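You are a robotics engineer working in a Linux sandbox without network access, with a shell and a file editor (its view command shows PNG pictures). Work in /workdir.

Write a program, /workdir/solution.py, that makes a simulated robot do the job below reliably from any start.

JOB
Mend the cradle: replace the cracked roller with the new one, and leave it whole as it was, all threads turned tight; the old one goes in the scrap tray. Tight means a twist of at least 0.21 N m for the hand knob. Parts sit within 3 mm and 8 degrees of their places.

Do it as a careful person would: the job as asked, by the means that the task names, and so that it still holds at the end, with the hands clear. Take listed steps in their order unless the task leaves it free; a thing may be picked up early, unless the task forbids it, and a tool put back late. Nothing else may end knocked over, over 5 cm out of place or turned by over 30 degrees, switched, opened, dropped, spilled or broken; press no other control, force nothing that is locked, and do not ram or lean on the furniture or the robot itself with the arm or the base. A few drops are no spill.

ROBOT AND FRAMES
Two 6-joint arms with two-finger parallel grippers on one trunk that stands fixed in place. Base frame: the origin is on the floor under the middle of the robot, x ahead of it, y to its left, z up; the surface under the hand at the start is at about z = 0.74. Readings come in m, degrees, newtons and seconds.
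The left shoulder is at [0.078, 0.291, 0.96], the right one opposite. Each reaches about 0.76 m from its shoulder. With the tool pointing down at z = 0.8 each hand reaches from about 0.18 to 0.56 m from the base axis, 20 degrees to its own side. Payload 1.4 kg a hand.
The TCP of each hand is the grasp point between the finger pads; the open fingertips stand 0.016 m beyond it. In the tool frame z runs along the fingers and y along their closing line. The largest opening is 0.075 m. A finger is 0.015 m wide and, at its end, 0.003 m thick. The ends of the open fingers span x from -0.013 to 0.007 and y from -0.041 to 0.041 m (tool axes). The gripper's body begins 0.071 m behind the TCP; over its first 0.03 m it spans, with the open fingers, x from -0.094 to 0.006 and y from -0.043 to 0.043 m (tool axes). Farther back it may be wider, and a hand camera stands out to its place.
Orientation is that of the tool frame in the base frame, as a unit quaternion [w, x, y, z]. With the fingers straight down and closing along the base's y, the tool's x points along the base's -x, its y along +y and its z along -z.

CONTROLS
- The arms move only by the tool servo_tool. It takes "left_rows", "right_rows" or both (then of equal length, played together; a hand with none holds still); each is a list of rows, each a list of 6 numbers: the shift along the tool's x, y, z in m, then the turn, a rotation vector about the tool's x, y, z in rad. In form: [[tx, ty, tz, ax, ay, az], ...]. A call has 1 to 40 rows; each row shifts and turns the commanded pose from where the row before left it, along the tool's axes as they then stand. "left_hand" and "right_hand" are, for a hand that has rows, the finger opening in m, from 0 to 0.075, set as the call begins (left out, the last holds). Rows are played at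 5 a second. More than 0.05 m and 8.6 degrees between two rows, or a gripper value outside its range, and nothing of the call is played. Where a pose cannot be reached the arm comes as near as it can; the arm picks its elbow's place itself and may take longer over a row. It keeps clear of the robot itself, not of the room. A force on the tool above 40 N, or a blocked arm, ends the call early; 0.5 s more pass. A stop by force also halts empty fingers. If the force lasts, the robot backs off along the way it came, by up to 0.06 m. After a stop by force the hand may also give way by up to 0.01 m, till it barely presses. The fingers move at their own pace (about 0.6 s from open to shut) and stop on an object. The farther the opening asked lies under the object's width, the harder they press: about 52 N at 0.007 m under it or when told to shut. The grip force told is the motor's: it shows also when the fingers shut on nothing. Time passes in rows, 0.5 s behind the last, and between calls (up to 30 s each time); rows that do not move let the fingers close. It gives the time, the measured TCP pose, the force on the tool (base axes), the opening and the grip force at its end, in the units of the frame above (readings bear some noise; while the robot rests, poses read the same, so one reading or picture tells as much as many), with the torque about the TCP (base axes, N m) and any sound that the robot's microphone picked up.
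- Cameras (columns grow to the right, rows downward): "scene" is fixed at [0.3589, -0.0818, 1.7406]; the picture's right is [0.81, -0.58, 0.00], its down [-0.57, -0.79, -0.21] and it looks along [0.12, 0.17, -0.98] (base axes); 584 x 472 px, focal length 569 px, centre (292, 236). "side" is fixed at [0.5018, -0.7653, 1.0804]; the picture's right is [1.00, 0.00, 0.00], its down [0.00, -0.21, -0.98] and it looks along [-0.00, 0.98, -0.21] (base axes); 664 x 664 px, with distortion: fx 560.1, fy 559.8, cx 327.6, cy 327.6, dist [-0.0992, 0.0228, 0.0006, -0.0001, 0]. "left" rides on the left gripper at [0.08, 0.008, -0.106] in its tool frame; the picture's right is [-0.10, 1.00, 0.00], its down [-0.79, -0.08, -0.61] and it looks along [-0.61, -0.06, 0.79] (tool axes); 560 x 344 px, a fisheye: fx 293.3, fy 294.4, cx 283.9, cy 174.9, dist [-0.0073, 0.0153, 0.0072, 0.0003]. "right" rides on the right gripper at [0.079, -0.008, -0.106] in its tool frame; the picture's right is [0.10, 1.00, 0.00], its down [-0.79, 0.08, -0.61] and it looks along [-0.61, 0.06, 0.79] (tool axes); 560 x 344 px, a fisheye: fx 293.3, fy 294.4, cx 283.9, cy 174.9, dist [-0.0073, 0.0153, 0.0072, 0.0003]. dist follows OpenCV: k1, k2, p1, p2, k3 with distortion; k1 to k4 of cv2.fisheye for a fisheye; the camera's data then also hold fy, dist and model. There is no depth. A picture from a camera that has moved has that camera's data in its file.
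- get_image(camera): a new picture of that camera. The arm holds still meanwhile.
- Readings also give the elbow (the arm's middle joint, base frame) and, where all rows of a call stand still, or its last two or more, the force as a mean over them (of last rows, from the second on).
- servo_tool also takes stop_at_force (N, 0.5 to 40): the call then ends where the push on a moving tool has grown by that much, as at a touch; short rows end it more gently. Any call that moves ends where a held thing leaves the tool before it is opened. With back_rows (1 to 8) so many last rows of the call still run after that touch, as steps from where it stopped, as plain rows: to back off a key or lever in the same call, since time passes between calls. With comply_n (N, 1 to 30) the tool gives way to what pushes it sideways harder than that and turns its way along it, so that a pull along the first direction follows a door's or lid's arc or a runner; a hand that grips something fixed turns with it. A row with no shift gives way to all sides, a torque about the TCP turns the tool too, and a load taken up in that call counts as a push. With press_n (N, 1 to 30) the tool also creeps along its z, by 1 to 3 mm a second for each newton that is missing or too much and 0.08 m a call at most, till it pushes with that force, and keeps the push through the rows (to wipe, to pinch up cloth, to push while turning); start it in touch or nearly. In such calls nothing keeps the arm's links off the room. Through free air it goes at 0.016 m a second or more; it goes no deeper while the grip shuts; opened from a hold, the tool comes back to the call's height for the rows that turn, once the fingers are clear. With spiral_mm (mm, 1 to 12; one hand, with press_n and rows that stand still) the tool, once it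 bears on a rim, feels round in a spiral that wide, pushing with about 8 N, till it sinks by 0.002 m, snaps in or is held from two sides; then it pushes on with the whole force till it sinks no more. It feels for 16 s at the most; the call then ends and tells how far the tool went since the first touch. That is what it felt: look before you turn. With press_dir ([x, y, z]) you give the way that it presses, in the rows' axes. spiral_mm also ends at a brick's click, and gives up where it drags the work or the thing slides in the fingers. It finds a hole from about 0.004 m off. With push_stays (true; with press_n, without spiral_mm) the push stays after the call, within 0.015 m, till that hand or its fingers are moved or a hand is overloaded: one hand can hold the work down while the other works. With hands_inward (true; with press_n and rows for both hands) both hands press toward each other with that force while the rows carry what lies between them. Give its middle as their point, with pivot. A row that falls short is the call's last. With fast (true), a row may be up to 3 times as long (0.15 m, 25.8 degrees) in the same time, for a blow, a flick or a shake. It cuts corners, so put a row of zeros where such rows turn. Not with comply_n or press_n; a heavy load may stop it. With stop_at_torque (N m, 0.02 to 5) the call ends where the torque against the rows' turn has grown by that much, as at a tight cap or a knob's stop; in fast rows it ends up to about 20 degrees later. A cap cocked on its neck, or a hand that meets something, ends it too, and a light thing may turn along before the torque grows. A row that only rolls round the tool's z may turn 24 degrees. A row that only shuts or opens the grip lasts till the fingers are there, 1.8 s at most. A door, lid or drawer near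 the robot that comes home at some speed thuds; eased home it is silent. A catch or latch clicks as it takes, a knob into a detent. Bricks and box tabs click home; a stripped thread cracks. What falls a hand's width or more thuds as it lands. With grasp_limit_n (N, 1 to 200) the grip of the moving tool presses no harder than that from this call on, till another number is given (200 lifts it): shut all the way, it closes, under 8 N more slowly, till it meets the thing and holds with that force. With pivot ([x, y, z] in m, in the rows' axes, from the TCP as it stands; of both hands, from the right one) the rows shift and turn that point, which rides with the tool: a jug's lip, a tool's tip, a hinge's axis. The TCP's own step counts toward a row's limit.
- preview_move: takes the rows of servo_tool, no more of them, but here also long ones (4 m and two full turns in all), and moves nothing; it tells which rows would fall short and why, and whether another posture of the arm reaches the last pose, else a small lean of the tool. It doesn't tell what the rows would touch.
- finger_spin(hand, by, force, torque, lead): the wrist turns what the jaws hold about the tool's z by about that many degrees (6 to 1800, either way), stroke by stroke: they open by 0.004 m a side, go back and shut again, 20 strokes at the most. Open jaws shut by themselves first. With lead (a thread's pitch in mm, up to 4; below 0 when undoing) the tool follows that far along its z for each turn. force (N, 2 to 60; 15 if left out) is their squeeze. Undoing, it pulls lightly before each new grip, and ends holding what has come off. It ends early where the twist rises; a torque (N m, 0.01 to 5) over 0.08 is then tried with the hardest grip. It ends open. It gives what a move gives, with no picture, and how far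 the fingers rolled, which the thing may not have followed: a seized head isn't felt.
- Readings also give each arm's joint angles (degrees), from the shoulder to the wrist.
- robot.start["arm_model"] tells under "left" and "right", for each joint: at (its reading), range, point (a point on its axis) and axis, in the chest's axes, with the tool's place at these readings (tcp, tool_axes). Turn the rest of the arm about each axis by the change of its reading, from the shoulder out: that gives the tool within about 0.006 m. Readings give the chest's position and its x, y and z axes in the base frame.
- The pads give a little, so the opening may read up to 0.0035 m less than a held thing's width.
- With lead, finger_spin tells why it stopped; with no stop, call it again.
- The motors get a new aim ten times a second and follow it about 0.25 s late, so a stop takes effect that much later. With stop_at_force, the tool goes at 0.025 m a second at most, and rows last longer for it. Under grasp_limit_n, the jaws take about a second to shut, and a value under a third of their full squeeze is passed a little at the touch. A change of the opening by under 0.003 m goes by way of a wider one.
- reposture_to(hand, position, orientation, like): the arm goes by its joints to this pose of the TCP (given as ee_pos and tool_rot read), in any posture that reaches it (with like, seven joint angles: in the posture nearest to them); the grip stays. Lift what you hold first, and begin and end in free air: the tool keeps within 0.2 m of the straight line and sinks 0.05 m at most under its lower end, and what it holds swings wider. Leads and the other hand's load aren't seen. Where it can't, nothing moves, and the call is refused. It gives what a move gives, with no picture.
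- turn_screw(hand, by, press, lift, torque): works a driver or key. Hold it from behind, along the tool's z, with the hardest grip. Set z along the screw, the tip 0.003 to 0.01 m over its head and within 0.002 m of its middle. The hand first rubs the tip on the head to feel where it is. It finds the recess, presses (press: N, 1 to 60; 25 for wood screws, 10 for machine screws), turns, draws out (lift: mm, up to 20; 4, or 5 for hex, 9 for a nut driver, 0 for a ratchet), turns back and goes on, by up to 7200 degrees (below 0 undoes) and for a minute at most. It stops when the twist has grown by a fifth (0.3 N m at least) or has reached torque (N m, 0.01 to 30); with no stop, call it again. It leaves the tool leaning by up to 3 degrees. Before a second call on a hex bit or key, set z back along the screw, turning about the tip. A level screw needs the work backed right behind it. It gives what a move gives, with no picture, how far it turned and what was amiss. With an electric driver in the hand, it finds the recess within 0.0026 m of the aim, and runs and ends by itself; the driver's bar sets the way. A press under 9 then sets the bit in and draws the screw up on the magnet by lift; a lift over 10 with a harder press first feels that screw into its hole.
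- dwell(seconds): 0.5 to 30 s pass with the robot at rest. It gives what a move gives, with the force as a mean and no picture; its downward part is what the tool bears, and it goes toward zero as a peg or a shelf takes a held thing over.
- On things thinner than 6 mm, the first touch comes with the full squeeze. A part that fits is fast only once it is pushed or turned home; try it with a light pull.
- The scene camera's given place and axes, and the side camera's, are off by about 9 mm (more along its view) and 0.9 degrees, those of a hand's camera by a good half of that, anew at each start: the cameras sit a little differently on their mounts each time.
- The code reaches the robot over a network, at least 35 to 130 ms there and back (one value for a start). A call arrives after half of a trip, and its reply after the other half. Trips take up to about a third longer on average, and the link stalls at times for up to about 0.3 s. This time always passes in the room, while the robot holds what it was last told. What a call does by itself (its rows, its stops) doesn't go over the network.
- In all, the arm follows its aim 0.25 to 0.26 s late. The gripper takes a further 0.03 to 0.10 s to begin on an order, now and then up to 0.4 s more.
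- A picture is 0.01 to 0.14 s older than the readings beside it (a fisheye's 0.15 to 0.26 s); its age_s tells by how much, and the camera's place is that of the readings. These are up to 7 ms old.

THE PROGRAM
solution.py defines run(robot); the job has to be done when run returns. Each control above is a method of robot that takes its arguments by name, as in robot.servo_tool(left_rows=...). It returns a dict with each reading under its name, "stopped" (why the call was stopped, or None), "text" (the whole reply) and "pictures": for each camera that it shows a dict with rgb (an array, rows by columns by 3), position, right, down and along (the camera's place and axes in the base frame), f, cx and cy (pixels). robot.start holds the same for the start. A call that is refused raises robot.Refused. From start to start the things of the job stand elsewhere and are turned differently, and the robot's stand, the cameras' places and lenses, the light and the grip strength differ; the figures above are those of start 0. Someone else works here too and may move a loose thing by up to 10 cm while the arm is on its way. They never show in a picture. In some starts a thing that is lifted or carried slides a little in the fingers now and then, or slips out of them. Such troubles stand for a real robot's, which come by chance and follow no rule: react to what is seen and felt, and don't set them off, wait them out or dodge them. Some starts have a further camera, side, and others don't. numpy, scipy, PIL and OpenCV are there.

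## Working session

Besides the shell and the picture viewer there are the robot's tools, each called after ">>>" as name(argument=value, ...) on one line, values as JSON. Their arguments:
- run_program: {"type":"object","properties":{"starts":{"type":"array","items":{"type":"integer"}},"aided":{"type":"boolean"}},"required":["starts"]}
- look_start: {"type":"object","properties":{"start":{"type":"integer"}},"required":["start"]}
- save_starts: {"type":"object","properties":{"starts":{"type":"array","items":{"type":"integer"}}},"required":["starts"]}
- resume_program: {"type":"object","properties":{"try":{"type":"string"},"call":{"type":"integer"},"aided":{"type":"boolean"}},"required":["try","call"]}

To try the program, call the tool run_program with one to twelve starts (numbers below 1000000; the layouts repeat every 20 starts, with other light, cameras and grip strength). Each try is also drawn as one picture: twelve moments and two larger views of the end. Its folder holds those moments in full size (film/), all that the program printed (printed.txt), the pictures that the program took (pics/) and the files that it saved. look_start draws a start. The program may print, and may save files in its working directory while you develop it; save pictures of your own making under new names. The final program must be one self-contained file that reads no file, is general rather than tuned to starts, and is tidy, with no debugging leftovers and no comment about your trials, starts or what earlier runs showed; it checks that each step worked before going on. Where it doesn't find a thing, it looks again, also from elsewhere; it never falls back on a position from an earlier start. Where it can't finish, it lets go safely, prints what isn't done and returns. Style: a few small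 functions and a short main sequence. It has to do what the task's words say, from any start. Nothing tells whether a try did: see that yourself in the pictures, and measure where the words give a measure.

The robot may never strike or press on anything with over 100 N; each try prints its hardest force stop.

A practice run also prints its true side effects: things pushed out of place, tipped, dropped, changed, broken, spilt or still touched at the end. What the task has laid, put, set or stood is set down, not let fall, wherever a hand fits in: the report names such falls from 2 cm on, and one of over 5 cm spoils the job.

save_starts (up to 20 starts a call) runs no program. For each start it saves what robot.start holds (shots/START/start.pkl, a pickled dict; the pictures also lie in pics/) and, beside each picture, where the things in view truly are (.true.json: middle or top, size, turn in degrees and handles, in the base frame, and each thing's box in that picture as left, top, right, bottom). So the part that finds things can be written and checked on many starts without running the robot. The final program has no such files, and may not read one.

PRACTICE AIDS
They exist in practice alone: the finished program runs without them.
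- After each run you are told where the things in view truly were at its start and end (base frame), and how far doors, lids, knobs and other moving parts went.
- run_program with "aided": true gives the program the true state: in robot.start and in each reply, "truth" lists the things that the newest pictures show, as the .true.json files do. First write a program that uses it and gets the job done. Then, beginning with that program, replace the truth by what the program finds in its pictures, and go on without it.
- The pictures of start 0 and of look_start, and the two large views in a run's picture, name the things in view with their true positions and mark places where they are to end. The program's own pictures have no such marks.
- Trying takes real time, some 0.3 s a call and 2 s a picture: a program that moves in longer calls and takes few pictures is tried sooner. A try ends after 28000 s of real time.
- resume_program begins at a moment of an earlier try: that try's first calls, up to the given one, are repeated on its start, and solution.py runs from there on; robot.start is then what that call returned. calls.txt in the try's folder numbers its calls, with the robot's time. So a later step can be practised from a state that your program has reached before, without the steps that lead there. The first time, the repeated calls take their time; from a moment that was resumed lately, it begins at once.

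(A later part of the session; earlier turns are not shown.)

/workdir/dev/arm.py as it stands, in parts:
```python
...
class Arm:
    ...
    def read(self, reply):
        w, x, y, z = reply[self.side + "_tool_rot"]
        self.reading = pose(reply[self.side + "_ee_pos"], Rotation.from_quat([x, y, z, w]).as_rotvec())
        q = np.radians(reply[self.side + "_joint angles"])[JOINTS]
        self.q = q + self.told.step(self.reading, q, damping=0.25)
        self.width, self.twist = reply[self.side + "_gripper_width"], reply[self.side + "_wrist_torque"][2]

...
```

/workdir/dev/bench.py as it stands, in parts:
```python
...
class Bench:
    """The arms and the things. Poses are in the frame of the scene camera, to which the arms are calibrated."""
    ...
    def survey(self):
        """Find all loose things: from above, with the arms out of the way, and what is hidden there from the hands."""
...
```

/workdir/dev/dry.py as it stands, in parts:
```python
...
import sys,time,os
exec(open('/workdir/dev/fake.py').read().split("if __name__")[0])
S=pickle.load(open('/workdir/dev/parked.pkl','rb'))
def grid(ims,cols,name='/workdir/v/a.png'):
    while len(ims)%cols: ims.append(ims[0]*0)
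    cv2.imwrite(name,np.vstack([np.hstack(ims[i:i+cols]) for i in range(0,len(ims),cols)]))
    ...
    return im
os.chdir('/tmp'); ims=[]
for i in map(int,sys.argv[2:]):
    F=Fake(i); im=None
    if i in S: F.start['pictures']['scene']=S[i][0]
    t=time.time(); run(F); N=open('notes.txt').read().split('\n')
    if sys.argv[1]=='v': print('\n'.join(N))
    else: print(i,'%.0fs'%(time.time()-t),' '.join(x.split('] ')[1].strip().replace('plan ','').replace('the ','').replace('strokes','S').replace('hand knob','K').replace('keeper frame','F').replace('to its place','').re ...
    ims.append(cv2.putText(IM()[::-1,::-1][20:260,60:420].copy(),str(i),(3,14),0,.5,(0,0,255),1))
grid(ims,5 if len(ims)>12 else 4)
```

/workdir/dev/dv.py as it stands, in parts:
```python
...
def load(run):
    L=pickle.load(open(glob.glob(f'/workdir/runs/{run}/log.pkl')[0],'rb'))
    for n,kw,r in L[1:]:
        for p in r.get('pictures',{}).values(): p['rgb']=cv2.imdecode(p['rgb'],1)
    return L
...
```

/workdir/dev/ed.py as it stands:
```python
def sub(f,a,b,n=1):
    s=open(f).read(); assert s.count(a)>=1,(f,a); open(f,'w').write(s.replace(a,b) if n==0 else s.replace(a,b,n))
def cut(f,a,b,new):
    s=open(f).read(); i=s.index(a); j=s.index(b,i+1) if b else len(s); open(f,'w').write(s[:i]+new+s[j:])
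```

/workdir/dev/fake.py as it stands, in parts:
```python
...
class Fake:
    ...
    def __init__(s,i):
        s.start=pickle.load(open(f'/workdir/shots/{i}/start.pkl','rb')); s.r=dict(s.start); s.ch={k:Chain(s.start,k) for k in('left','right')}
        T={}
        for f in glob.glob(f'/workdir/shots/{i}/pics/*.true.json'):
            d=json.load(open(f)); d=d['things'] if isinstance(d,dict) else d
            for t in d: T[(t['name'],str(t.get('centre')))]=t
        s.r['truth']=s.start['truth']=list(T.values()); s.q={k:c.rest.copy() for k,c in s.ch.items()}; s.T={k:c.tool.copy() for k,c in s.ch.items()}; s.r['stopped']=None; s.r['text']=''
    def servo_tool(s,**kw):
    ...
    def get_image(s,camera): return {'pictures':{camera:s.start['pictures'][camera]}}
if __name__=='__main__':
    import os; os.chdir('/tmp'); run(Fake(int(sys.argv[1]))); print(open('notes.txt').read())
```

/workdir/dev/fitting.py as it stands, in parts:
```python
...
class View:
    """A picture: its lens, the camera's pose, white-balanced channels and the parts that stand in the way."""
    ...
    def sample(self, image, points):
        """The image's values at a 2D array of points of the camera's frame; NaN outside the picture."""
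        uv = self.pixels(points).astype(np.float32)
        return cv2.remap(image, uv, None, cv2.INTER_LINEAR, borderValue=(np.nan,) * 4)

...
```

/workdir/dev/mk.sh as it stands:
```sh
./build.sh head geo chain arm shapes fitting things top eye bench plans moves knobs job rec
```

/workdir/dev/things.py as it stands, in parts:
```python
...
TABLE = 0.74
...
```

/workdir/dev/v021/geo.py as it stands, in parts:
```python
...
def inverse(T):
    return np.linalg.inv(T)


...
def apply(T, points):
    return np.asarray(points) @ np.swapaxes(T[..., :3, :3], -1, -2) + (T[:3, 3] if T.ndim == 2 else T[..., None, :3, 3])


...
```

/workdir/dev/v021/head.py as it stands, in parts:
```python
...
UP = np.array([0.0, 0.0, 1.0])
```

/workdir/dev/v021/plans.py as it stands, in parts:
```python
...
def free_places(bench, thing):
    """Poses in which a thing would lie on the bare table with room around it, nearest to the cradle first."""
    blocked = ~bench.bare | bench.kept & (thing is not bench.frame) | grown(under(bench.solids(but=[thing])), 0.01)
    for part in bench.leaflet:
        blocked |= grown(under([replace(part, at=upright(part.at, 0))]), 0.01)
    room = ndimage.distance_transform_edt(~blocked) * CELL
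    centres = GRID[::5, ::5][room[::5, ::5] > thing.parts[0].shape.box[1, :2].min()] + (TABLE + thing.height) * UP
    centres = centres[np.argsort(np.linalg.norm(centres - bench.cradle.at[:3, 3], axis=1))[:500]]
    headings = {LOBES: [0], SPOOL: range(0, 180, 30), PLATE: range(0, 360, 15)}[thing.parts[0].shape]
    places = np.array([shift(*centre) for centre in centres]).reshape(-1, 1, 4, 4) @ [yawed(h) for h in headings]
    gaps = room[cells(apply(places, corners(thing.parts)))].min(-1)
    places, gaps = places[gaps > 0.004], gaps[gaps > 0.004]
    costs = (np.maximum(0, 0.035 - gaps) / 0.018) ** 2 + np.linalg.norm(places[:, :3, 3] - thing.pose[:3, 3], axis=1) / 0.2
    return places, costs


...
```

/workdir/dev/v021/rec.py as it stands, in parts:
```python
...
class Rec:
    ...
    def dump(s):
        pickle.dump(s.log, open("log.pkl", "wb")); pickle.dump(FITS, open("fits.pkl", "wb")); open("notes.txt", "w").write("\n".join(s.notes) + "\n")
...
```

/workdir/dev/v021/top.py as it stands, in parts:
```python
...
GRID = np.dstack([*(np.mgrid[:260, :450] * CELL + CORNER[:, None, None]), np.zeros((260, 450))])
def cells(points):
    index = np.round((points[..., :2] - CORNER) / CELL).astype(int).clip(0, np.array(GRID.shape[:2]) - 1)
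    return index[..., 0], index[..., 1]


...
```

>>> run_program(starts=[200,201,202,203,204,205,206,207,208,209,210,211], aided=true)

```text
start 200: the program ran to its end; ended at 17 s after 7 calls; force stops 0; side effects: none; picture: runs/024_start200/film.png
truly, at the start (base frame, m): roller cradle middle [0.475, 0.062, 0.775], turned -28.0 degrees; roller middle [0.426, 0.088, 0.782], turned -28.0 degrees; roller middle [0.745, -0.066, 0.764], turned -24.0 degrees; roller middle [0.524, 0.035, 0.782], turned -28.0 degrees; keeper frame middle [0.475, 0.062, 0.807], turned -28.0 degrees; hand knob middle [0.385, 0.11, 0.806], turned -28.0 degrees; hand knob middle [0.565, 0.013, 0.806], turned -28.0 degrees; cracked roller middle [0.475, 0.062, 0.782], turned -28.0 degrees; turn scrap top [0.322, 0.246, 0.744], turned -60.0 degrees; scrap tray middle [0.322, 0.246, 0.757], turned -60.0 degrees
truly, at the end (base frame, m): roller cradle middle [0.475, 0.062, 0.775], turned -28.0 degrees; roller middle [0.426, 0.088, 0.782], turned -28.0 degrees; roller middle [0.745, -0.066, 0.764], turned -24.0 degrees; roller middle [0.524, 0.035, 0.782], turned -28.0 degrees; keeper frame middle [0.475, 0.062, 0.807], turned -28.0 degrees; hand knob middle [0.385, 0.11, 0.806], turned -28.0 degrees; hand knob middle [0.565, 0.013, 0.806], turned -28.0 degrees; cracked roller middle [0.475, 0.062, 0.782], turned -28.0 degrees; turn scrap top [0.322, 0.246, 0.744], turned -60.0 degrees; scrap tray middle [0.322, 0.246, 0.757], turned -60.0 degrees

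start 201: the program ran to its end; ended at 17 s after 7 calls; force stops 0; side effects: none; picture: runs/024_start201/film.png
truly, at the start (base frame, m): roller cradle middle [0.479, 0.113, 0.775], turned -22.0 degrees; roller middle [0.427, 0.134, 0.782], turned -22.0 degrees; roller middle [0.586, -0.117, 0.764], turned -137.0 degrees; roller middle [0.531, 0.093, 0.782], turned -22.0 degrees; keeper frame middle [0.479, 0.113, 0.807], turned -22.0 degrees; hand knob middle [0.384, 0.151, 0.806], turned -22.0 degrees; hand knob middle [0.573, 0.075, 0.806], turned -22.0 degrees; cracked roller middle [0.479, 0.113, 0.782], turned -22.0 degrees; turn scrap top [0.264, 0.291, 0.744], turned -84.0 degrees; scrap tray middle [0.264, 0.291, 0.757], turned -84.0 degrees; roller leaflet middle [0.681, 0.311, 0.873], turned -36.0 degrees
truly, at the end (base frame, m): roller cradle middle [0.479, 0.113, 0.775], turned -22.0 degrees; roller middle [0.427, 0.134, 0.782], turned -22.0 degrees; roller middle [0.586, -0.117, 0.764], turned -137.0 degrees; roller middle [0.531, 0.093, 0.782], turned -22.0 degrees; keeper frame middle [0.479, 0.113, 0.807], turned -22.0 degrees; hand knob middle [0.384, 0.151, 0.806], turned -22.0 degrees; hand knob middle [0.573, 0.075, 0.806], turned -22.0 degrees; cracked roller middle [0.479, 0.113, 0.782], turned -22.0 degrees; turn scrap top [0.264, 0.291, 0.744], turned -84.0 degrees; scrap tray middle [0.264, 0.291, 0.757], turned -84.0 degrees

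start 202: the program ran to its end; ended at 17 s after 7 calls; force stops 0; side effects: none; picture: runs/024_start202/film.png
truly, at the start (base frame, m): roller cradle middle [0.443, -0.042, 0.775], turned -1.0 degrees; roller middle [0.387, -0.041, 0.782], turned -1.0 degrees; roller middle [0.742, -0.207, 0.767], turned -145.0 degrees; roller middle [0.499, -0.043, 0.782], turned -1.0 degrees; keeper frame middle [0.443, -0.042, 0.807], turned -1.0 degrees; hand knob middle [0.341, -0.04, 0.806], turned -1.0 degrees; hand knob middle [0.545, -0.044, 0.806], turned -1.0 degrees; cracked roller middle [0.443, -0.042, 0.782], turned -1.0 degrees; turn scrap top [0.301, 0.195, 0.744], turned -51.0 degrees; scrap tray middle [0.301, 0.195, 0.757], turned -51.0 degrees; roller leaflet middle [0.674, 0.199, 0.873], turned -34.0 degrees
truly, at the end (base frame, m): roller cradle middle [0.443, -0.042, 0.775], turned -1.0 degrees; roller middle [0.387, -0.041, 0.782], turned -1.0 degrees; roller middle [0.742, -0.207, 0.767], turned -145.0 degrees; roller middle [0.499, -0.043, 0.782], turned -1.0 degrees; keeper frame middle [0.443, -0.042, 0.807], turned -1.0 degrees; hand knob middle [0.341, -0.04, 0.806], turned -1.0 degrees; hand knob middle [0.545, -0.044, 0.806], turned -1.0 degrees; cracked roller middle [0.443, -0.042, 0.782], turned -1.0 degrees; turn scrap top [0.301, 0.195, 0.744], turned -51.0 degrees

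start 203: the program ran to its end; ended at 18 s after 7 calls; force stops 0; side effects: none; picture: runs/024_start203/film.png
truly, at the start (base frame, m): roller cradle middle [0.498, 0.052, 0.775], turned -7.0 degrees; roller middle [0.442, 0.059, 0.782], turned -7.0 degrees; roller middle [0.755, -0.112, 0.767], turned 85.0 degrees; roller middle [0.553, 0.045, 0.782], turned -7.0 degrees; keeper frame middle [0.498, 0.052, 0.807], turned -7.0 degrees; hand knob middle [0.396, 0.065, 0.806], turned -7.0 degrees; hand knob middle [0.599, 0.039, 0.806], turned -7.0 degrees; cracked roller middle [0.498, 0.052, 0.782], turned -7.0 degrees; turn scrap top [0.23, 0.396, 0.744], turned -67.0 degrees; scrap tray middle [0.23, 0.396, 0.757], turned -67.0 degrees
truly, at the end (base frame, m): roller cradle middle [0.498, 0.052, 0.775], turned -7.0 degrees; roller middle [0.442, 0.059, 0.782], turned -7.0 degrees; roller middle [0.755, -0.112, 0.767], turned 85.0 degrees; roller middle [0.553, 0.045, 0.782], turned -7.0 degrees; keeper frame middle [0.498, 0.052, 0.807], turned -7.0 degrees; hand knob middle [0.396, 0.065, 0.806], turned -7.0 degrees; hand knob middle [0.599, 0.039, 0.806], turned -7.0 degrees; cracked roller middle [0.498, 0.052, 0.782], turned -7.0 degrees; turn scrap top [0.23, 0.396, 0.744], turned -67.0 degrees; scrap tray middle [0.23, 0.396, 0.757], turned -67.0 degrees

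start 204: the program ran to its end; ended at 18 s after 7 calls; force stops 0; side effects: none; picture: runs/024_start204/film.png
truly, at the start (base frame, m): roller cradle middle [0.427, 0.111, 0.775], turned -33.0 degrees; roller middle [0.38, 0.141, 0.782], turned -33.0 degrees; roller middle [0.629, -0.033, 0.764], turned 48.0 degrees; roller middle [0.474, 0.08, 0.782], turned -33.0 degrees; keeper frame middle [0.427, 0.111, 0.807], turned -33.0 degrees; hand knob middle [0.341, 0.166, 0.806], turned -33.0 degrees; hand knob middle [0.512, 0.055, 0.806], turned -33.0 degrees; cracked roller middle [0.427, 0.111, 0.782], turned -33.0 degrees; turn scrap top [0.233, 0.237, 0.744], turned -28.0 degrees; scrap tray middle [0.233, 0.237, 0.757], turned -28.0 degrees
truly, at the end (base frame, m): roller cradle middle [0.427, 0.111, 0.775], turned -33.0 degrees; roller middle [0.38, 0.141, 0.782], turned -33.0 degrees; roller middle [0.629, -0.033, 0.764], turned 48.0 degrees; roller middle [0.474, 0.08, 0.782], turned -33.0 degrees; keeper frame middle [0.427, 0.111, 0.807], turned -33.0 degrees; hand knob middle [0.341, 0.166, 0.806], turned -33.0 degrees; hand knob middle [0.512, 0.055, 0.806], turned -33.0 degrees; cracked roller middle [0.427, 0.111, 0.782], turned -33.0 degrees; turn scrap top [0.233, 0.237, 0.744], turned -28.0 degrees; scrap tray middle [0.233, 0.237, 0.757], turned -28.0 degrees

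start 205: the program ran to its end; ended at 18 s after 7 calls; force stops 0; side effects: none; picture: runs/024_start205/film.png
truly, at the start (base frame, m): roller cradle middle [0.49, 0.133, 0.775], turned -72.0 degrees; roller middle [0.472, 0.186, 0.782], turned -72.0 degrees; roller middle [0.748, -0.184, 0.767], turned 99.0 degrees; roller middle [0.507, 0.079, 0.782], turned -72.0 degrees; keeper frame middle [0.49, 0.133, 0.807], turned -72.0 degrees; hand knob middle [0.458, 0.23, 0.806], turned -72.0 degrees; hand knob middle [0.521, 0.036, 0.806], turned -72.0 degrees; cracked roller middle [0.49, 0.133, 0.782], turned -72.0 degrees; turn scrap top [0.283, 0.277, 0.744], turned -17.0 degrees; scrap tray middle [0.283, 0.277, 0.757], turned -17.0 degrees
truly, at the end (base frame, m): roller cradle middle [0.49, 0.133, 0.775], turned -72.0 degrees; roller middle [0.472, 0.186, 0.782], turned -72.0 degrees; roller middle [0.748, -0.184, 0.767], turned 99.0 degrees; roller middle [0.507, 0.079, 0.782], turned -72.0 degrees; keeper frame middle [0.49, 0.133, 0.807], turned -72.0 degrees; hand knob middle [0.458, 0.23, 0.806], turned -72.0 degrees; hand knob middle [0.521, 0.036, 0.806], turned -72.0 degrees; cracked roller middle [0.49, 0.133, 0.782], turned -72.0 degrees; turn scrap top [0.283, 0.277, 0.744], turned -17.0 degrees; scrap tray middle [0.283, 0.277, 0.757], turned -17.0 degrees

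start 206: the program ran to its end; ended at 16 s after 7 calls; force stops 0; side effects: none; picture: runs/024_start206/film.png
truly, at the start (base frame, m): roller cradle middle [0.428, -0.221, 0.775], turned -72.0 degrees; roller middle [0.41, -0.167, 0.782], turned -72.0 degrees; roller middle [0.329, -0.447, 0.764], turned 102.0 degrees; roller middle [0.445, -0.274, 0.782], turned -72.0 degrees; keeper frame middle [0.428, -0.221, 0.807], turned -72.0 degrees; hand knob middle [0.396, -0.124, 0.806], turned -72.0 degrees; hand knob middle [0.459, -0.318, 0.806], turned -72.0 degrees; cracked roller middle [0.428, -0.221, 0.782], turned -72.0 degrees; turn scrap top [0.307, 0.029, 0.744], turned -112.0 degrees; scrap tray middle [0.307, 0.029, 0.757], turned -112.0 degrees; spares tray middle [0.376, -0.648, 0.746], turned -103.0 degrees; roller leaflet middle [0.683, -0.301, 0.873], turned -87.0 degrees
truly, at the end (base frame, m): roller cradle middle [0.428, -0.221, 0.775], turned -72.0 degrees; roller middle [0.41, -0.167, 0.782], turned -72.0 degrees; roller middle [0.329, -0.447, 0.764], turned 102.0 degrees; roller middle [0.445, -0.274, 0.782], turned -72.0 degrees; keeper frame middle [0.428, -0.221, 0.807], turned -72.0 degrees; hand knob middle [0.396, -0.124, 0.806], turned -72.0 degrees; hand knob middle [0.459, -0.318, 0.806], turned -72.0 degrees; cracked roller middle [0.428, -0.221, 0.782], turned -72.0 degrees; turn scrap top [0.307, 0.029, 0.744], turned -112.0 degrees; spares tray middle [0.376, -0.648, 0.746], turned -103.0 degrees

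start 207: the program ran to its end; ended at 16 s after 7 calls; force stops 0; side effects: none; picture: runs/024_start207/film.png
truly, at the start (base frame, m): roller cradle middle [0.466, -0.368, 0.775], turned -81.0 degrees; roller middle [0.458, -0.312, 0.782], turned -81.0 degrees; roller middle [0.5, -0.654, 0.764], turned -80.0 degrees; roller middle [0.475, -0.423, 0.782], turned -81.0 degrees; keeper frame middle [0.466, -0.368, 0.807], turned -81.0 degrees; hand knob middle [0.451, -0.267, 0.806], turned -81.0 degrees; hand knob middle [0.482, -0.469, 0.806], turned -81.0 degrees; cracked roller middle [0.466, -0.368, 0.782], turned -81.0 degrees; turn scrap top [0.46, 0.079, 0.744], turned -108.0 degrees; scrap tray middle [0.46, 0.079, 0.757], turned -108.0 degrees; spares tray middle [0.44, -0.565, 0.746], turned -90.0 degrees
truly, at the end (base frame, m): roller cradle middle [0.466, -0.368, 0.775], turned -81.0 degrees; roller middle [0.458, -0.312, 0.782], turned -81.0 degrees; roller middle [0.5, -0.654, 0.764], turned -80.0 degrees; roller middle [0.475, -0.423, 0.782], turned -81.0 degrees; keeper frame middle [0.466, -0.368, 0.807], turned -81.0 degrees; hand knob middle [0.451, -0.267, 0.806], turned -81.0 degrees; hand knob middle [0.482, -0.469, 0.806], turned -81.0 degrees; cracked roller middle [0.466, -0.368, 0.782], turned -81.0 degrees; turn scrap top [0.46, 0.079, 0.744], turned -108.0 degrees; spares tray middle [0.44, -0.565, 0.746], turned -90.0 degrees

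start 208: the program ran to its end; ended at 17 s after 7 calls; force stops 0; side effects: none; picture: runs/024_start208/film.png
truly, at the start (base frame, m): roller cradle middle [0.479, 0.087, 0.775], turned -34.0 degrees; roller middle [0.433, 0.118, 0.782], turned -34.0 degrees; roller middle [0.644, -0.086, 0.764], turned 77.0 degrees; roller middle [0.526, 0.055, 0.782], turned -34.0 degrees; keeper frame middle [0.479, 0.087, 0.807], turned -34.0 degrees; hand knob middle [0.395, 0.144, 0.806], turned -34.0 degrees; hand knob middle [0.564, 0.03, 0.806], turned -34.0 degrees; cracked roller middle [0.479, 0.087, 0.782], turned -34.0 degrees; turn scrap top [0.26, 0.225, 0.744], turned -39.0 degrees; scrap tray middle [0.26, 0.225, 0.757], turned -39.0 degrees; roller leaflet middle [0.732, 0.175, 0.873], turned -50.0 degrees
truly, at the end (base frame, m): roller cradle middle [0.479, 0.087, 0.775], turned -34.0 degrees; roller middle [0.433, 0.118, 0.782], turned -34.0 degrees; roller middle [0.644, -0.086, 0.764], turned 77.0 degrees; roller middle [0.526, 0.055, 0.782], turned -34.0 degrees; keeper frame middle [0.479, 0.087, 0.807], turned -34.0 degrees; hand knob middle [0.395, 0.144, 0.806], turned -34.0 degrees; hand knob middle [0.564, 0.03, 0.806], turned -34.0 degrees; cracked roller middle [0.479, 0.087, 0.782], turned -34.0 degrees; turn scrap top [0.26, 0.225, 0.744], turned -39.0 degrees; scrap tray middle [0.26, 0.225, 0.757], turned -39.0 degrees

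start 209: the program ran to its end; ended at 18 s after 7 calls; force stops 0; side effects: none; picture: runs/024_start209/film.png
truly, at the start (base frame, m): roller cradle middle [0.504, 0.057, 0.775], turned -24.0 degrees; roller middle [0.453, 0.08, 0.782], turned -24.0 degrees; roller middle [0.746, -0.235, 0.767], turned -168.0 degrees; roller middle [0.556, 0.035, 0.782], turned -24.0 degrees; keeper frame middle [0.504, 0.057, 0.807], turned -24.0 degrees; hand knob middle [0.411, 0.098, 0.806], turned -24.0 degrees; hand knob middle [0.598, 0.016, 0.806], turned -24.0 degrees; cracked roller middle [0.504, 0.057, 0.782], turned -24.0 degrees; turn scrap top [0.269, 0.165, 0.744], turned -51.0 degrees; scrap tray middle [0.269, 0.165, 0.757], turned -51.0 degrees; roller leaflet middle [0.66, 0.301, 0.873], turned -40.0 degrees
truly, at the end (base frame, m): roller cradle middle [0.504, 0.057, 0.775], turned -24.0 degrees; roller middle [0.453, 0.08, 0.782], turned -24.0 degrees; roller middle [0.746, -0.235, 0.767], turned -168.0 degrees; roller middle [0.556, 0.035, 0.782], turned -24.0 degrees; keeper frame middle [0.504, 0.057, 0.807], turned -24.0 degrees; hand knob middle [0.411, 0.098, 0.806], turned -24.0 degrees; hand knob middle [0.598, 0.016, 0.806], turned -24.0 degrees; cracked roller middle [0.504, 0.057, 0.782], turned -24.0 degrees; turn scrap top [0.269, 0.165, 0.744], turned -51.0 degrees

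start 210: the program ran to its end; ended at 16 s after 7 calls; force stops 0; side effects: none; picture: runs/024_start210/film.png
truly, at the start (base frame, m): roller cradle middle [0.287, -0.238, 0.775], turned -95.0 degrees; roller middle [0.292, -0.182, 0.782], turned -95.0 degrees; roller middle [0.327, -0.528, 0.768], turned 0.0 degrees; roller middle [0.283, -0.293, 0.782], turned -95.0 degrees; keeper frame middle [0.287, -0.238, 0.807], turned -95.0 degrees; hand knob middle [0.296, -0.136, 0.806], turned -95.0 degrees; hand knob middle [0.279, -0.339, 0.806], turned -95.0 degrees; cracked roller middle [0.287, -0.238, 0.782], turned -95.0 degrees; turn scrap top [0.357, 0.102, 0.744], turned -102.0 degrees; scrap tray middle [0.357, 0.102, 0.757], turned -102.0 degrees; spares tray middle [0.353, -0.564, 0.746], turned -84.0 degrees; roller leaflet middle [0.645, -0.156, 0.873], turned -71.0 degrees
truly, at the end (base frame, m): roller cradle middle [0.287, -0.238, 0.775], turned -95.0 degrees; roller middle [0.292, -0.182, 0.782], turned -95.0 degrees; roller middle [0.327, -0.528, 0.768], turned 0.0 degrees; roller middle [0.283, -0.293, 0.782], turned -95.0 degrees; keeper frame middle [0.287, -0.238, 0.807], turned -95.0 degrees; hand knob middle [0.296, -0.136, 0.806], turned -95.0 degrees; hand knob middle [0.279, -0.339, 0.806], turned -95.0 degrees; cracked roller middle [0.287, -0.238, 0.782], turned -95.0 degrees; turn scrap top [0.357, 0.102, 0.744], turned -102.0 degrees; spares tray middle [0.353, -0.564, 0.746], turned -84.0 degrees

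start 211: the program ran to its end; ended at 17 s after 7 calls; force stops 0; side effects: none; picture: runs/024_start211/film.png
truly, at the start (base frame, m): roller cradle middle [0.505, 0.021, 0.775], turned -11.0 degrees; roller middle [0.45, 0.032, 0.782], turned -11.0 degrees; roller middle [0.6, -0.257, 0.767], turned 83.0 degrees; roller middle [0.56, 0.011, 0.782], turned -11.0 degrees; keeper frame middle [0.505, 0.021, 0.807], turned -11.0 degrees; hand knob middle [0.405, 0.04, 0.806], turned -11.0 degrees; hand knob middle [0.605, 0.002, 0.806], turned -11.0 degrees; cracked roller middle [0.505, 0.021, 0.782], turned -11.0 degrees; turn scrap top [0.275, 0.192, 0.744], turned -23.0 degrees; scrap tray middle [0.275, 0.192, 0.757], turned -23.0 degrees; roller leaflet middle [0.638, 0.278, 0.873], turned -44.0 degrees; spares tray middle [0.686, -0.204, 0.746], turned -40.0 degrees
truly, at the end (base frame, m): roller cradle middle [0.505, 0.021, 0.775], turned -11.0 degrees; roller middle [0.45, 0.032, 0.782], turned -11.0 degrees; roller middle [0.6, -0.257, 0.767], turned 83.0 degrees; roller middle [0.56, 0.011, 0.782], turned -11.0 degrees; keeper frame middle [0.505, 0.021, 0.807], turned -11.0 degrees; hand knob middle [0.405, 0.04, 0.806], turned -11.0 degrees; hand knob middle [0.605, 0.002, 0.806], turned -11.0 degrees; cracked roller middle [0.505, 0.021, 0.782], turned -11.0 degrees; turn scrap top [0.275, 0.192, 0.744], turned -23.0 degrees
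```

>>> run_program(starts=[212,213,214,215,216,217,218,219,222,242,262,238], aided=true)

```text
start 212: the program ran to its end; ended at 18 s after 7 calls; force stops 0; side effects: none; picture: runs/025_start212/film.png
truly, at the start (base frame, m): roller cradle middle [0.493, 0.039, 0.775], turned -9.0 degrees; roller middle [0.438, 0.048, 0.782], turned -9.0 degrees; roller middle [0.785, -0.208, 0.767], turned -130.0 degrees; roller middle [0.549, 0.031, 0.782], turned -9.0 degrees; keeper frame middle [0.493, 0.039, 0.807], turned -9.0 degrees; hand knob middle [0.392, 0.055, 0.806], turned -9.0 degrees; hand knob middle [0.594, 0.024, 0.806], turned -9.0 degrees; cracked roller middle [0.493, 0.039, 0.782], turned -9.0 degrees; turn scrap top [0.257, 0.178, 0.744], turned -55.0 degrees; scrap tray middle [0.257, 0.178, 0.757], turned -55.0 degrees
truly, at the end (base frame, m): roller cradle middle [0.493, 0.039, 0.775], turned -9.0 degrees; roller middle [0.438, 0.048, 0.782], turned -9.0 degrees; roller middle [0.785, -0.208, 0.767], turned -130.0 degrees; roller middle [0.549, 0.031, 0.782], turned -9.0 degrees; keeper frame middle [0.493, 0.039, 0.807], turned -9.0 degrees; hand knob middle [0.392, 0.055, 0.806], turned -9.0 degrees; hand knob middle [0.594, 0.024, 0.806], turned -9.0 degrees; cracked roller middle [0.493, 0.039, 0.782], turned -9.0 degrees; turn scrap top [0.257, 0.178, 0.744], turned -55.0 degrees; scrap tray middle [0.257, 0.178, 0.757], turned -55.0 degrees

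start 213: the program ran to its end; ended at 18 s after 7 calls; force stops 0; side effects: none; picture: runs/025_start213/film.png
truly, at the start (base frame, m): roller cradle middle [0.511, 0.034, 0.775], turned -39.0 degrees; roller middle [0.467, 0.069, 0.782], turned -39.0 degrees; roller middle [0.657, -0.123, 0.764], turned 1.0 degrees; roller middle [0.555, -0.001, 0.782], turned -39.0 degrees; keeper frame middle [0.511, 0.034, 0.807], turned -39.0 degrees; hand knob middle [0.431, 0.098, 0.806], turned -39.0 degrees; hand knob middle [0.591, -0.029, 0.806], turned -39.0 degrees; cracked roller middle [0.511, 0.034, 0.782], turned -39.0 degrees; turn scrap top [0.3, 0.205, 0.744], turned -31.0 degrees; scrap tray middle [0.3, 0.205, 0.757], turned -31.0 degrees
truly, at the end (base frame, m): roller cradle middle [0.511, 0.034, 0.775], turned -39.0 degrees; roller middle [0.467, 0.069, 0.782], turned -39.0 degrees; roller middle [0.657, -0.123, 0.764], turned 1.0 degrees; roller middle [0.555, -0.001, 0.782], turned -39.0 degrees; keeper frame middle [0.511, 0.034, 0.807], turned -39.0 degrees; hand knob middle [0.431, 0.098, 0.806], turned -39.0 degrees; hand knob middle [0.591, -0.029, 0.806], turned -39.0 degrees; cracked roller middle [0.511, 0.034, 0.782], turned -39.0 degrees; turn scrap top [0.3, 0.205, 0.744], turned -31.0 degrees; scrap tray middle [0.3, 0.205, 0.757], turned -31.0 degrees

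start 214: the program ran to its end; ended at 16 s after 7 calls; force stops 0; side effects: none; picture: runs/025_start214/film.png
truly, at the start (base frame, m): roller cradle middle [0.346, -0.278, 0.775], turned -35.0 degrees; roller middle [0.3, -0.246, 0.782], turned -35.0 degrees; roller middle [0.492, -0.592, 0.764], turned -160.0 degrees; roller middle [0.392, -0.311, 0.782], turned -35.0 degrees; keeper frame middle [0.346, -0.278, 0.807], turned -35.0 degrees; hand knob middle [0.263, -0.22, 0.806], turned -35.0 degrees; hand knob middle [0.43, -0.337, 0.806], turned -35.0 degrees; cracked roller middle [0.346, -0.278, 0.782], turned -35.0 degrees; turn scrap top [0.331, -0.029, 0.744], turned -73.0 degrees; scrap tray middle [0.331, -0.029, 0.757], turned -73.0 degrees; spares tray middle [0.341, -0.68, 0.746], turned -89.0 degrees
truly, at the end (base frame, m): roller cradle middle [0.346, -0.278, 0.775], turned -35.0 degrees; roller middle [0.3, -0.246, 0.782], turned -35.0 degrees; roller middle [0.492, -0.592, 0.764], turned -160.0 degrees; roller middle [0.392, -0.311, 0.782], turned -35.0 degrees; keeper frame middle [0.346, -0.278, 0.807], turned -35.0 degrees; hand knob middle [0.263, -0.22, 0.806], turned -35.0 degrees; hand knob middle [0.43, -0.337, 0.806], turned -35.0 degrees; cracked roller middle [0.346, -0.278, 0.782], turned -35.0 degrees; turn scrap top [0.331, -0.029, 0.744], turned -73.0 degrees; spares tray middle [0.341, -0.68, 0.746], turned -89.0 degrees

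start 215: the program ran to its end; ended at 17 s after 7 calls; force stops 0; side effects: none; picture: runs/025_start215/film.png
truly, at the start (base frame, m): roller cradle middle [0.438, -0.057, 0.775], turned -60.0 degrees; roller middle [0.41, -0.008, 0.782], turned -60.0 degrees; roller middle [0.56, -0.209, 0.767], turned -65.0 degrees; roller middle [0.466, -0.106, 0.782], turned -60.0 degrees; keeper frame middle [0.438, -0.057, 0.807], turned -60.0 degrees; hand knob middle [0.388, 0.032, 0.806], turned -60.0 degrees; hand knob middle [0.488, -0.146, 0.806], turned -60.0 degrees; cracked roller middle [0.438, -0.057, 0.782], turned -60.0 degrees; turn scrap top [0.331, 0.179, 0.744], turned -31.0 degrees; scrap tray middle [0.331, 0.179, 0.757], turned -31.0 degrees; spares tray middle [0.636, -0.158, 0.746], turned -52.0 degrees; roller leaflet middle [0.642, 0.236, 0.873], turned -39.0 degrees
truly, at the end (base frame, m): roller cradle middle [0.438, -0.057, 0.775], turned -60.0 degrees; roller middle [0.41, -0.008, 0.782], turned -60.0 degrees; roller middle [0.56, -0.209, 0.767], turned -65.0 degrees; roller middle [0.466, -0.106, 0.782], turned -60.0 degrees; keeper frame middle [0.438, -0.057, 0.807], turned -60.0 degrees; hand knob middle [0.388, 0.032, 0.806], turned -60.0 degrees; hand knob middle [0.488, -0.146, 0.806], turned -60.0 degrees; cracked roller middle [0.438, -0.057, 0.782], turned -60.0 degrees; turn scrap top [0.331, 0.179, 0.744], turned -31.0 degrees

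start 216: the program ran to its end; ended at 16 s after 7 calls; force stops 0; side effects: none; picture: runs/025_start216/film.png
truly, at the start (base frame, m): roller cradle middle [0.433, -0.389, 0.775], turned -145.0 degrees; roller middle [0.479, -0.357, 0.782], turned -145.0 degrees; roller middle [0.486, -0.611, 0.764], turned -82.0 degrees; roller middle [0.387, -0.421, 0.782], turned -145.0 degrees; keeper frame middle [0.433, -0.389, 0.807], turned -145.0 degrees; hand knob middle [0.517, -0.331, 0.806], turned -145.0 degrees; hand knob middle [0.349, -0.447, 0.806], turned -145.0 degrees; cracked roller middle [0.433, -0.389, 0.782], turned -145.0 degrees; turn scrap top [0.43, -0.109, 0.744], turned -111.0 degrees; scrap tray middle [0.43, -0.109, 0.757], turned -111.0 degrees; roller leaflet middle [0.703, -0.501, 0.873], turned -86.0 degrees; spares tray middle [0.461, -0.791, 0.746], turned -90.0 degrees
truly, at the end (base frame, m): roller cradle middle [0.433, -0.389, 0.775], turned -145.0 degrees; roller middle [0.479, -0.357, 0.782], turned -145.0 degrees; roller middle [0.486, -0.611, 0.764], turned -82.0 degrees; roller middle [0.387, -0.421, 0.782], turned -145.0 degrees; keeper frame middle [0.433, -0.389, 0.807], turned -145.0 degrees; hand knob middle [0.517, -0.331, 0.806], turned -145.0 degrees; hand knob middle [0.349, -0.447, 0.806], turned -145.0 degrees; cracked roller middle [0.433, -0.389, 0.782], turned -145.0 degrees; turn scrap top [0.43, -0.109, 0.744], turned -111.0 degrees

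start 217: the program ran to its end; ended at 17 s after 7 calls; force stops 0; side effects: none; picture: runs/025_start217/film.png
truly, at the start (base frame, m): roller cradle middle [0.491, -0.075, 0.775], turned -39.0 degrees; roller middle [0.448, -0.039, 0.782], turned -39.0 degrees; roller middle [0.611, -0.22, 0.764], turned -51.0 degrees; roller middle [0.534, -0.111, 0.782], turned -39.0 degrees; keeper frame middle [0.491, -0.075, 0.807], turned -39.0 degrees; hand knob middle [0.412, -0.01, 0.806], turned -39.0 degrees; hand knob middle [0.57, -0.14, 0.806], turned -39.0 degrees; cracked roller middle [0.491, -0.075, 0.782], turned -39.0 degrees; turn scrap top [0.193, 0.196, 0.744], turned -74.0 degrees; scrap tray middle [0.193, 0.196, 0.757], turned -74.0 degrees; roller leaflet middle [0.664, 0.197, 0.873], turned -44.0 degrees; spares tray middle [0.693, -0.252, 0.746], turned -57.0 degrees
truly, at the end (base frame, m): roller cradle middle [0.491, -0.075, 0.775], turned -39.0 degrees; roller middle [0.448, -0.039, 0.782], turned -39.0 degrees; roller middle [0.611, -0.22, 0.764], turned -51.0 degrees; roller middle [0.534, -0.111, 0.782], turned -39.0 degrees; keeper frame middle [0.491, -0.075, 0.807], turned -39.0 degrees; hand knob middle [0.412, -0.01, 0.806], turned -39.0 degrees; hand knob middle [0.57, -0.14, 0.806], turned -39.0 degrees; cracked roller middle [0.491, -0.075, 0.782], turned -39.0 degrees; turn scrap top [0.193, 0.196, 0.744], turned -74.0 degrees; scrap tray middle [0.193, 0.196, 0.757], turned -74.0 degrees

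start 218: the program ran to its end; ended at 17 s after 7 calls; force stops 0; side effects: none; picture: runs/025_start218/film.png
truly, at the start (base frame, m): roller cradle middle [0.504, 0.064, 0.775], turned -98.0 degrees; roller middle [0.512, 0.119, 0.782], turned -98.0 degrees; roller middle [0.616, -0.163, 0.764], turned 60.0 degrees; roller middle [0.495, 0.008, 0.782], turned -98.0 degrees; keeper frame middle [0.504, 0.064, 0.807], turned -98.0 degrees; hand knob middle [0.518, 0.165, 0.806], turned -98.0 degrees; hand knob middle [0.489, -0.037, 0.806], turned -98.0 degrees; cracked roller middle [0.504, 0.064, 0.782], turned -98.0 degrees; turn scrap top [0.322, 0.226, 0.744], turned -20.0 degrees; scrap tray middle [0.322, 0.226, 0.757], turned -20.0 degrees
truly, at the end (base frame, m): roller cradle middle [0.504, 0.064, 0.775], turned -98.0 degrees; roller middle [0.512, 0.119, 0.782], turned -98.0 degrees; roller middle [0.616, -0.163, 0.764], turned 60.0 degrees; roller middle [0.495, 0.008, 0.782], turned -98.0 degrees; keeper frame middle [0.504, 0.064, 0.807], turned -98.0 degrees; hand knob middle [0.518, 0.165, 0.806], turned -98.0 degrees; hand knob middle [0.489, -0.037, 0.806], turned -98.0 degrees; cracked roller middle [0.504, 0.064, 0.782], turned -98.0 degrees; turn scrap top [0.322, 0.226, 0.744], turned -20.0 degrees

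start 219: the program ran to its end; ended at 16 s after 7 calls; force stops 0; side effects: none; picture: runs/025_start219/film.png
truly, at the start (base frame, m): roller cradle middle [0.361, -0.275, 0.775], turned -31.0 degrees; roller middle [0.314, -0.246, 0.782], turned -31.0 degrees; roller middle [0.439, -0.707, 0.767], turned -151.0 degrees; roller middle [0.409, -0.304, 0.782], turned -31.0 degrees; keeper frame middle [0.361, -0.275, 0.807], turned -31.0 degrees; hand knob middle [0.274, -0.222, 0.806], turned -31.0 degrees; hand knob middle [0.448, -0.328, 0.806], turned -31.0 degrees; cracked roller middle [0.361, -0.275, 0.782], turned -31.0 degrees; turn scrap top [0.35, 0.007, 0.744], turned -78.0 degrees; scrap tray middle [0.35, 0.007, 0.757], turned -78.0 degrees
truly, at the end (base frame, m): roller cradle middle [0.361, -0.275, 0.775], turned -31.0 degrees; roller middle [0.314, -0.246, 0.782], turned -31.0 degrees; roller middle [0.439, -0.707, 0.767], turned -151.0 degrees; roller middle [0.409, -0.304, 0.782], turned -31.0 degrees; keeper frame middle [0.361, -0.275, 0.807], turned -31.0 degrees; hand knob middle [0.274, -0.222, 0.806], turned -31.0 degrees; hand knob middle [0.448, -0.328, 0.806], turned -31.0 degrees; cracked roller middle [0.361, -0.275, 0.782], turned -31.0 degrees; turn scrap top [0.35, 0.007, 0.744], turned -78.0 degrees; spares tray middle [0.356, -0.674, 0.746], turned -82.0 degrees

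start 222: the program ran to its end; ended at 17 s after 7 calls; force stops 0; side effects: none; picture: runs/025_start222/film.png
truly, at the start (base frame, m): roller cradle middle [0.443, -0.042, 0.775], turned -1.0 degrees; roller middle [0.387, -0.041, 0.782], turned -1.0 degrees; roller middle [0.742, -0.207, 0.767], turned -145.0 degrees; roller middle [0.499, -0.043, 0.782], turned -1.0 degrees; keeper frame middle [0.443, -0.042, 0.807], turned -1.0 degrees; hand knob middle [0.341, -0.04, 0.806], turned -1.0 degrees; hand knob middle [0.545, -0.044, 0.806], turned -1.0 degrees; cracked roller middle [0.443, -0.042, 0.782], turned -1.0 degrees; turn scrap top [0.301, 0.195, 0.744], turned -51.0 degrees; scrap tray middle [0.301, 0.195, 0.757], turned -51.0 degrees; roller leaflet middle [0.674, 0.199, 0.873], turned -34.0 degrees; spares tray middle [0.711, -0.287, 0.746], turned -60.0 degrees
truly, at the end (base frame, m): roller cradle middle [0.443, -0.042, 0.775], turned -1.0 degrees; roller middle [0.387, -0.041, 0.782], turned -1.0 degrees; roller middle [0.742, -0.207, 0.767], turned -145.0 degrees; roller middle [0.499, -0.043, 0.782], turned -1.0 degrees; keeper frame middle [0.443, -0.042, 0.807], turned -1.0 degrees; hand knob middle [0.341, -0.04, 0.806], turned -1.0 degrees; hand knob middle [0.545, -0.044, 0.806], turned -1.0 degrees; cracked roller middle [0.443, -0.042, 0.782], turned -1.0 degrees; turn scrap top [0.301, 0.195, 0.744], turned -51.0 degrees

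start 242: the program ran to its end; ended at 17 s after 7 calls; force stops 0; side effects: none; picture: runs/025_start242/film.png
truly, at the start (base frame, m): roller cradle middle [0.443, -0.042, 0.775], turned -1.0 degrees; roller middle [0.387, -0.041, 0.782], turned -1.0 degrees; roller middle [0.742, -0.207, 0.767], turned -145.0 degrees; roller middle [0.499, -0.043, 0.782], turned -1.0 degrees; keeper frame middle [0.443, -0.042, 0.807], turned -1.0 degrees; hand knob middle [0.341, -0.04, 0.806], turned -1.0 degrees; hand knob middle [0.545, -0.044, 0.806], turned -1.0 degrees; cracked roller middle [0.443, -0.042, 0.782], turned -1.0 degrees; turn scrap top [0.301, 0.195, 0.744], turned -51.0 degrees; scrap tray middle [0.301, 0.195, 0.757], turned -51.0 degrees; spares tray middle [0.711, -0.287, 0.746], turned -60.0 degrees
truly, at the end (base frame, m): roller cradle middle [0.443, -0.042, 0.775], turned -1.0 degrees; roller middle [0.387, -0.041, 0.782], turned -1.0 degrees; roller middle [0.742, -0.207, 0.767], turned -145.0 degrees; roller middle [0.499, -0.043, 0.782], turned -1.0 degrees; keeper frame middle [0.443, -0.042, 0.807], turned -1.0 degrees; hand knob middle [0.341, -0.04, 0.806], turned -1.0 degrees; hand knob middle [0.545, -0.044, 0.806], turned -1.0 degrees; cracked roller middle [0.443, -0.042, 0.782], turned -1.0 degrees; turn scrap top [0.301, 0.195, 0.744], turned -51.0 degrees

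start 262: the program ran to its end; ended at 17 s after 7 calls; force stops 0; side effects: none; picture: runs/025_start262/film.png
truly, at the start (base frame, m): roller cradle middle [0.443, -0.042, 0.775], turned -1.0 degrees; roller middle [0.387, -0.041, 0.782], turned -1.0 degrees; roller middle [0.742, -0.207, 0.767], turned -145.0 degrees; roller middle [0.499, -0.043, 0.782], turned -1.0 degrees; keeper frame middle [0.443, -0.042, 0.807], turned -1.0 degrees; hand knob middle [0.341, -0.04, 0.806], turned -1.0 degrees; hand knob middle [0.545, -0.044, 0.806], turned -1.0 degrees; cracked roller middle [0.443, -0.042, 0.782], turned -1.0 degrees; turn scrap top [0.301, 0.195, 0.744], turned -51.0 degrees; scrap tray middle [0.301, 0.195, 0.757], turned -51.0 degrees; roller leaflet middle [0.674, 0.199, 0.873], turned -34.0 degrees
truly, at the end (base frame, m): roller cradle middle [0.443, -0.042, 0.775], turned -1.0 degrees; roller middle [0.387, -0.041, 0.782], turned -1.0 degrees; roller middle [0.742, -0.207, 0.767], turned -145.0 degrees; roller middle [0.499, -0.043, 0.782], turned -1.0 degrees; keeper frame middle [0.443, -0.042, 0.807], turned -1.0 degrees; hand knob middle [0.341, -0.04, 0.806], turned -1.0 degrees; hand knob middle [0.545, -0.044, 0.806], turned -1.0 degrees; cracked roller middle [0.443, -0.042, 0.782], turned -1.0 degrees; turn scrap top [0.301, 0.195, 0.744], turned -51.0 degrees

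start 238: the program ran to its end; ended at 17 s after 7 calls; force stops 0; side effects: none; picture: runs/025_start238/film.png
truly, at the start (base frame, m): roller cradle middle [0.504, 0.064, 0.775], turned -98.0 degrees; roller middle [0.512, 0.119, 0.782], turned -98.0 degrees; roller middle [0.617, -0.163, 0.764], turned 60.0 degrees; roller middle [0.495, 0.008, 0.782], turned -98.0 degrees; keeper frame middle [0.504, 0.064, 0.807], turned -98.0 degrees; hand knob middle [0.518, 0.165, 0.806], turned -98.0 degrees; hand knob middle [0.489, -0.037, 0.806], turned -98.0 degrees; cracked roller middle [0.504, 0.064, 0.782], turned -98.0 degrees; turn scrap top [0.322, 0.226, 0.744], turned -20.0 degrees; scrap tray middle [0.322, 0.226, 0.757], turned -20.0 degrees
truly, at the end (base frame, m): roller cradle middle [0.504, 0.064, 0.775], turned -98.0 degrees; roller middle [0.512, 0.119, 0.782], turned -98.0 degrees; roller middle [0.617, -0.163, 0.764], turned 60.0 degrees; roller middle [0.495, 0.008, 0.782], turned -98.0 degrees; keeper frame middle [0.504, 0.064, 0.807], turned -98.0 degrees; hand knob middle [0.518, 0.165, 0.806], turned -98.0 degrees; hand knob middle [0.489, -0.037, 0.806], turned -98.0 degrees; cracked roller middle [0.504, 0.064, 0.782], turned -98.0 degrees; turn scrap top [0.322, 0.226, 0.744], turned -20.0 degrees
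```

```bash
cd /workdir/dev; cat > mkpark.py <<'E'
# collect start + first parked scene picture of runs
import pickle,glob,os,cv2
os.makedirs('/workdir/dev/pk',exist_ok=True)
for d in sorted(glob.glob('/workdir/runs/02[0-9]_start*')+glob.glob('/workdir/runs/0[3-9][0-9]_start*')):
    n=int(d.split('start')[1]); f=f'/workdir/dev/pk/{n}.pkl'
    if os.path.exists(f) or not os.path.exists(d+'/log.pkl'): continue
    L=pickle.load(open(d+'/log.pkl','rb'))
    for name,kw,r in L[1:]:
        if name=='get_image' and kw['camera']=='scene':
            st=dict(L[0][2]); p=dict(r['pictures']['scene']); p['rgb']=cv2.imdecode(p['rgb'],1)
            st['pictures']={**st['pictures'],'scene':p}; st['truth']=r.get('truth',[]); pickle.dump(st,open(f,'wb')); break
print(sorted(int(f[:-4]) for f in os.listdir('/workdir/dev/pk')))
E
python mkpark.py
python - <<'E'
from ed import *
sub('fake.py',"""        s.start=pickle.load(open(f'/workdir/shots/{i}/start.pkl','rb')); s.r=dict(s.start);""","""        s.start=pickle.load(open(f'/workdir/dev/pk/{i}.pkl','rb')); s.r=dict(s.start);""")
cut('fake.py',"        T={}\n","s.q={k:c.rest","        ")
sub('dry.py',"    if i in S: F.start['pictures']['scene']=S[i][0]\n","")
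sub('dry.py',"S=pickle.load(open('/workdir/dev/parked.pkl','rb'))\n","")
sub('dry.py',"os.chdir('/tmp'); ims=[]","os.makedirs(f'/tmp/dry{os.getpid()}',exist_ok=True); os.chdir(f'/tmp/dry{os.getpid()}'); ims=[]")
sub('dry.py',"    else: print(i,'%.0fs'%(time.time()-t),","    else: print(i,'%.0fs'%(time.time()-t),*[x for x in N if 'Trouble' in x or 'Error' in x][-1:],")
sub('dry.py',"grid(ims,5 if len(ims)>12 else 4)","grid(ims,5 if len(ims)>12 else 4,os.environ.get('OUT','/workdir/v/a.png'))")
sub('plans.py',"""    centres = centres[np.argsort(np.linalg.norm(centres - bench.cradle.at[:3, 3], axis=1))[:500]]
""","""    centres = centres[np.min([np.linalg.norm(centres - arm.true.points[0], axis=1) for arm in bench.hands], axis=0) < 0.76]
    centres = centres[np.argsort(np.linalg.norm(centres - bench.cradle.at[:3, 3], axis=1))[:500]]
""")
E
./mk.sh; timeout 500 python dry.py s 22 222 242 262 202
```

```text
[0, 2, 3, 4, 5, 6, 8, 9, 10, 11, 13, 15, 16, 18, 19, 20, 21, 22, 23, 25, 26, 27, 28, 29, 30, 31, 32, 34, 37, 38, 43, 200, 201, 202, 203, 204, 205, 206, 207, 208, 209, 210, 211, 212, 213, 214, 215, 216, 217, 218, 219, 222, 238, 242, 262]
Trouble: no hand can put the keeper frame aside
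22 4s Trouble: no hand can put the keeper frame aside 
Trouble: no hand can put the keeper frame aside
222 4s Trouble: no hand can put the keeper frame aside 
Trouble: no hand can put the keeper frame aside
242 4s Trouble: no hand can put the keeper frame aside 
The cradle is mended.
262 15s put F aside 3.0; direct 4.7; turn K 0.0; S left 0 -125.0 55.0; put K aside 1.3; turn K 2.7; S right 35 -30.0 90.0; put K aside 2.3; put F aside 3.0; put F aside 2.8; carry cracked R  1.0; put cracked R there 0.5; carry new R  4.7; put new R there 0.8; carry F  0.2; put F there 0.3; turn K 2.7; S right 35 -30.0 90.0; reach K 1.4; turn K 0.0; S left 0 -125.0 55.0; reach K 0.1;
Trouble: no hand can put the keeper frame aside
202 4s Trouble: no hand can put the keeper frame aside 
```

```bash
cd /workdir/dev; sed -i 's/^    ims.append(cv2.putText(IM()/    ims.append(cv2.putText(IM()/' dry.py; cat > alld.sh <<'E'
#!/bin/bash
# dry-run all collected starts, two at a time
cd /workdir/dev; A=$(ls pk | sed 's/.pkl//' | sort -n)
export OMP_NUM_THREADS=1 OPENBLAS_NUM_THREADS=1
OUT=/workdir/v/d1.png python dry.py s $(echo "$A" | awk 'NR%2') > /tmp/d1.txt 2>&1 &
OUT=/workdir/v/d2.png python dry.py s $(echo "$A" | awk '!(NR%2)') > /tmp/d2.txt 2>&1; wait
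cat /tmp/d1.txt /tmp/d2.txt | grep -E '^[0-9]+ [0-9]+s' | sort -n > /tmp/d.txt
python - <<'P'
import re
o=[]
for l in open('/tmp/d.txt'):
    n=int(l.split()[0])
    if 'Trouble' in l or 'Error' in l: print(n,'FAIL',l.split('s ',1)[1][:60].strip(),'|',l.strip()[-50:])
    else:
        c=[(float(m.group(2)),m.group(1).strip()) for m in re.finditer(r'([A-Za-z][A-Za-z ]+?) (\d+\.\d);',l) if not m.group(1).strip().startswith(('S ','direct'))]
        o.append((n%20,n,max(c)))
print('; '.join(f'{n}: {c[0]} {c[1]}' for _,n,c in sorted(o) if c[0]>4))
P
E
chmod +x alld.sh; time ./alld.sh
```

```text
22 FAIL Trouble: no hand can put the keeper frame aside | 4s Trouble: no hand can put the keeper frame aside
202 FAIL Trouble: no hand can put the keeper frame aside | 4s Trouble: no hand can put the keeper frame aside
222 FAIL Trouble: no hand can put the keeper frame aside | 4s Trouble: no hand can put the keeper frame aside
242 FAIL Trouble: no hand can put the keeper frame aside | 4s Trouble: no hand can put the keeper frame aside
0: 5.5 bring new R nearer; 20: 6.6 carry new R; 200: 5.2 bring new R nearer; 2: 4.4 carry new R; 262: 4.7 carry new R; 3: 5.6 turn K; 23: 4.8 turn K; 43: 4.8 turn K; 203: 7.3 turn K; 5: 5.2 bring new R nearer; 25: 5.8 carry new R; 205: 5.8 bring new R nearer; 8: 4.5 turn K; 28: 4.8 turn K; 208: 4.8 turn K; 9: 6.5 turn K; 29: 6.3 turn K; 209: 4.9 turn K; 11: 7.2 turn K; 31: 5.5 turn K; 211: 7.2 turn K; 32: 6.0 turn K; 212: 7.7 turn K; 13: 5.9 turn K; 213: 4.8 turn K; 15: 4.9 s put F aside; 215: 5.2 s put F aside; 16: 4.3 put F aside; 216: 6.9 s put F aside; 37: 5.4 put F aside; 217: 6.3 carry cracked R
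real	6m50.857s
user	12m14.375s
sys	0m7.051s
```

```bash
cd /workdir/dev; cat > d3.py <<'E'
import sys,os
exec(open('/workdir/dev/fake.py').read().split("if __name__")[0])
say=lambda *a:None
versus=lambda *a:''
ims=[]
for i in map(int,sys.argv[1:]):
    F=Fake(i); b=Bench(F); b.survey(); b.hands=b.arms
    v=View(F.start['pictures']['scene']); im=np.nan_to_num(v.sample(F.start['pictures']['scene']['rgb'].astype(np.float32),apply(inverse(v.pose),GRID+TABLE*UP)),nan=90)[...,::-1].astype(np.uint8).copy()
    im[b.bare]=im[b.bare]*[1,1,.6]
    for p in b.leaflet: cv2.polylines(im,[np.array(cells(apply(p.at,[[-.24,0,0],[.24,0,0],[.24,.3,0],[-.24,.3,0]]))).T[:,::-1].astype(np.int32)],True,(255,0,0),1)
    pl,c=free_places(b,b.frame); im[cells(pl[:,:3,3])]=(0,0,255)
    ims.append(cv2.putText(im[::-1,::-1][20:260,:420].copy(),str(i),(3,14),0,.5,(0,0,255),1))
while len(ims)%3: ims.append(ims[0]*0)
cv2.imwrite('/workdir/v/a.png',np.vstack([np.hstack(ims[i:i+3]) for i in range(0,len(ims),3)]))
E
python d3.py 2 22 202 222 242 262
```

```text
(no output)
```

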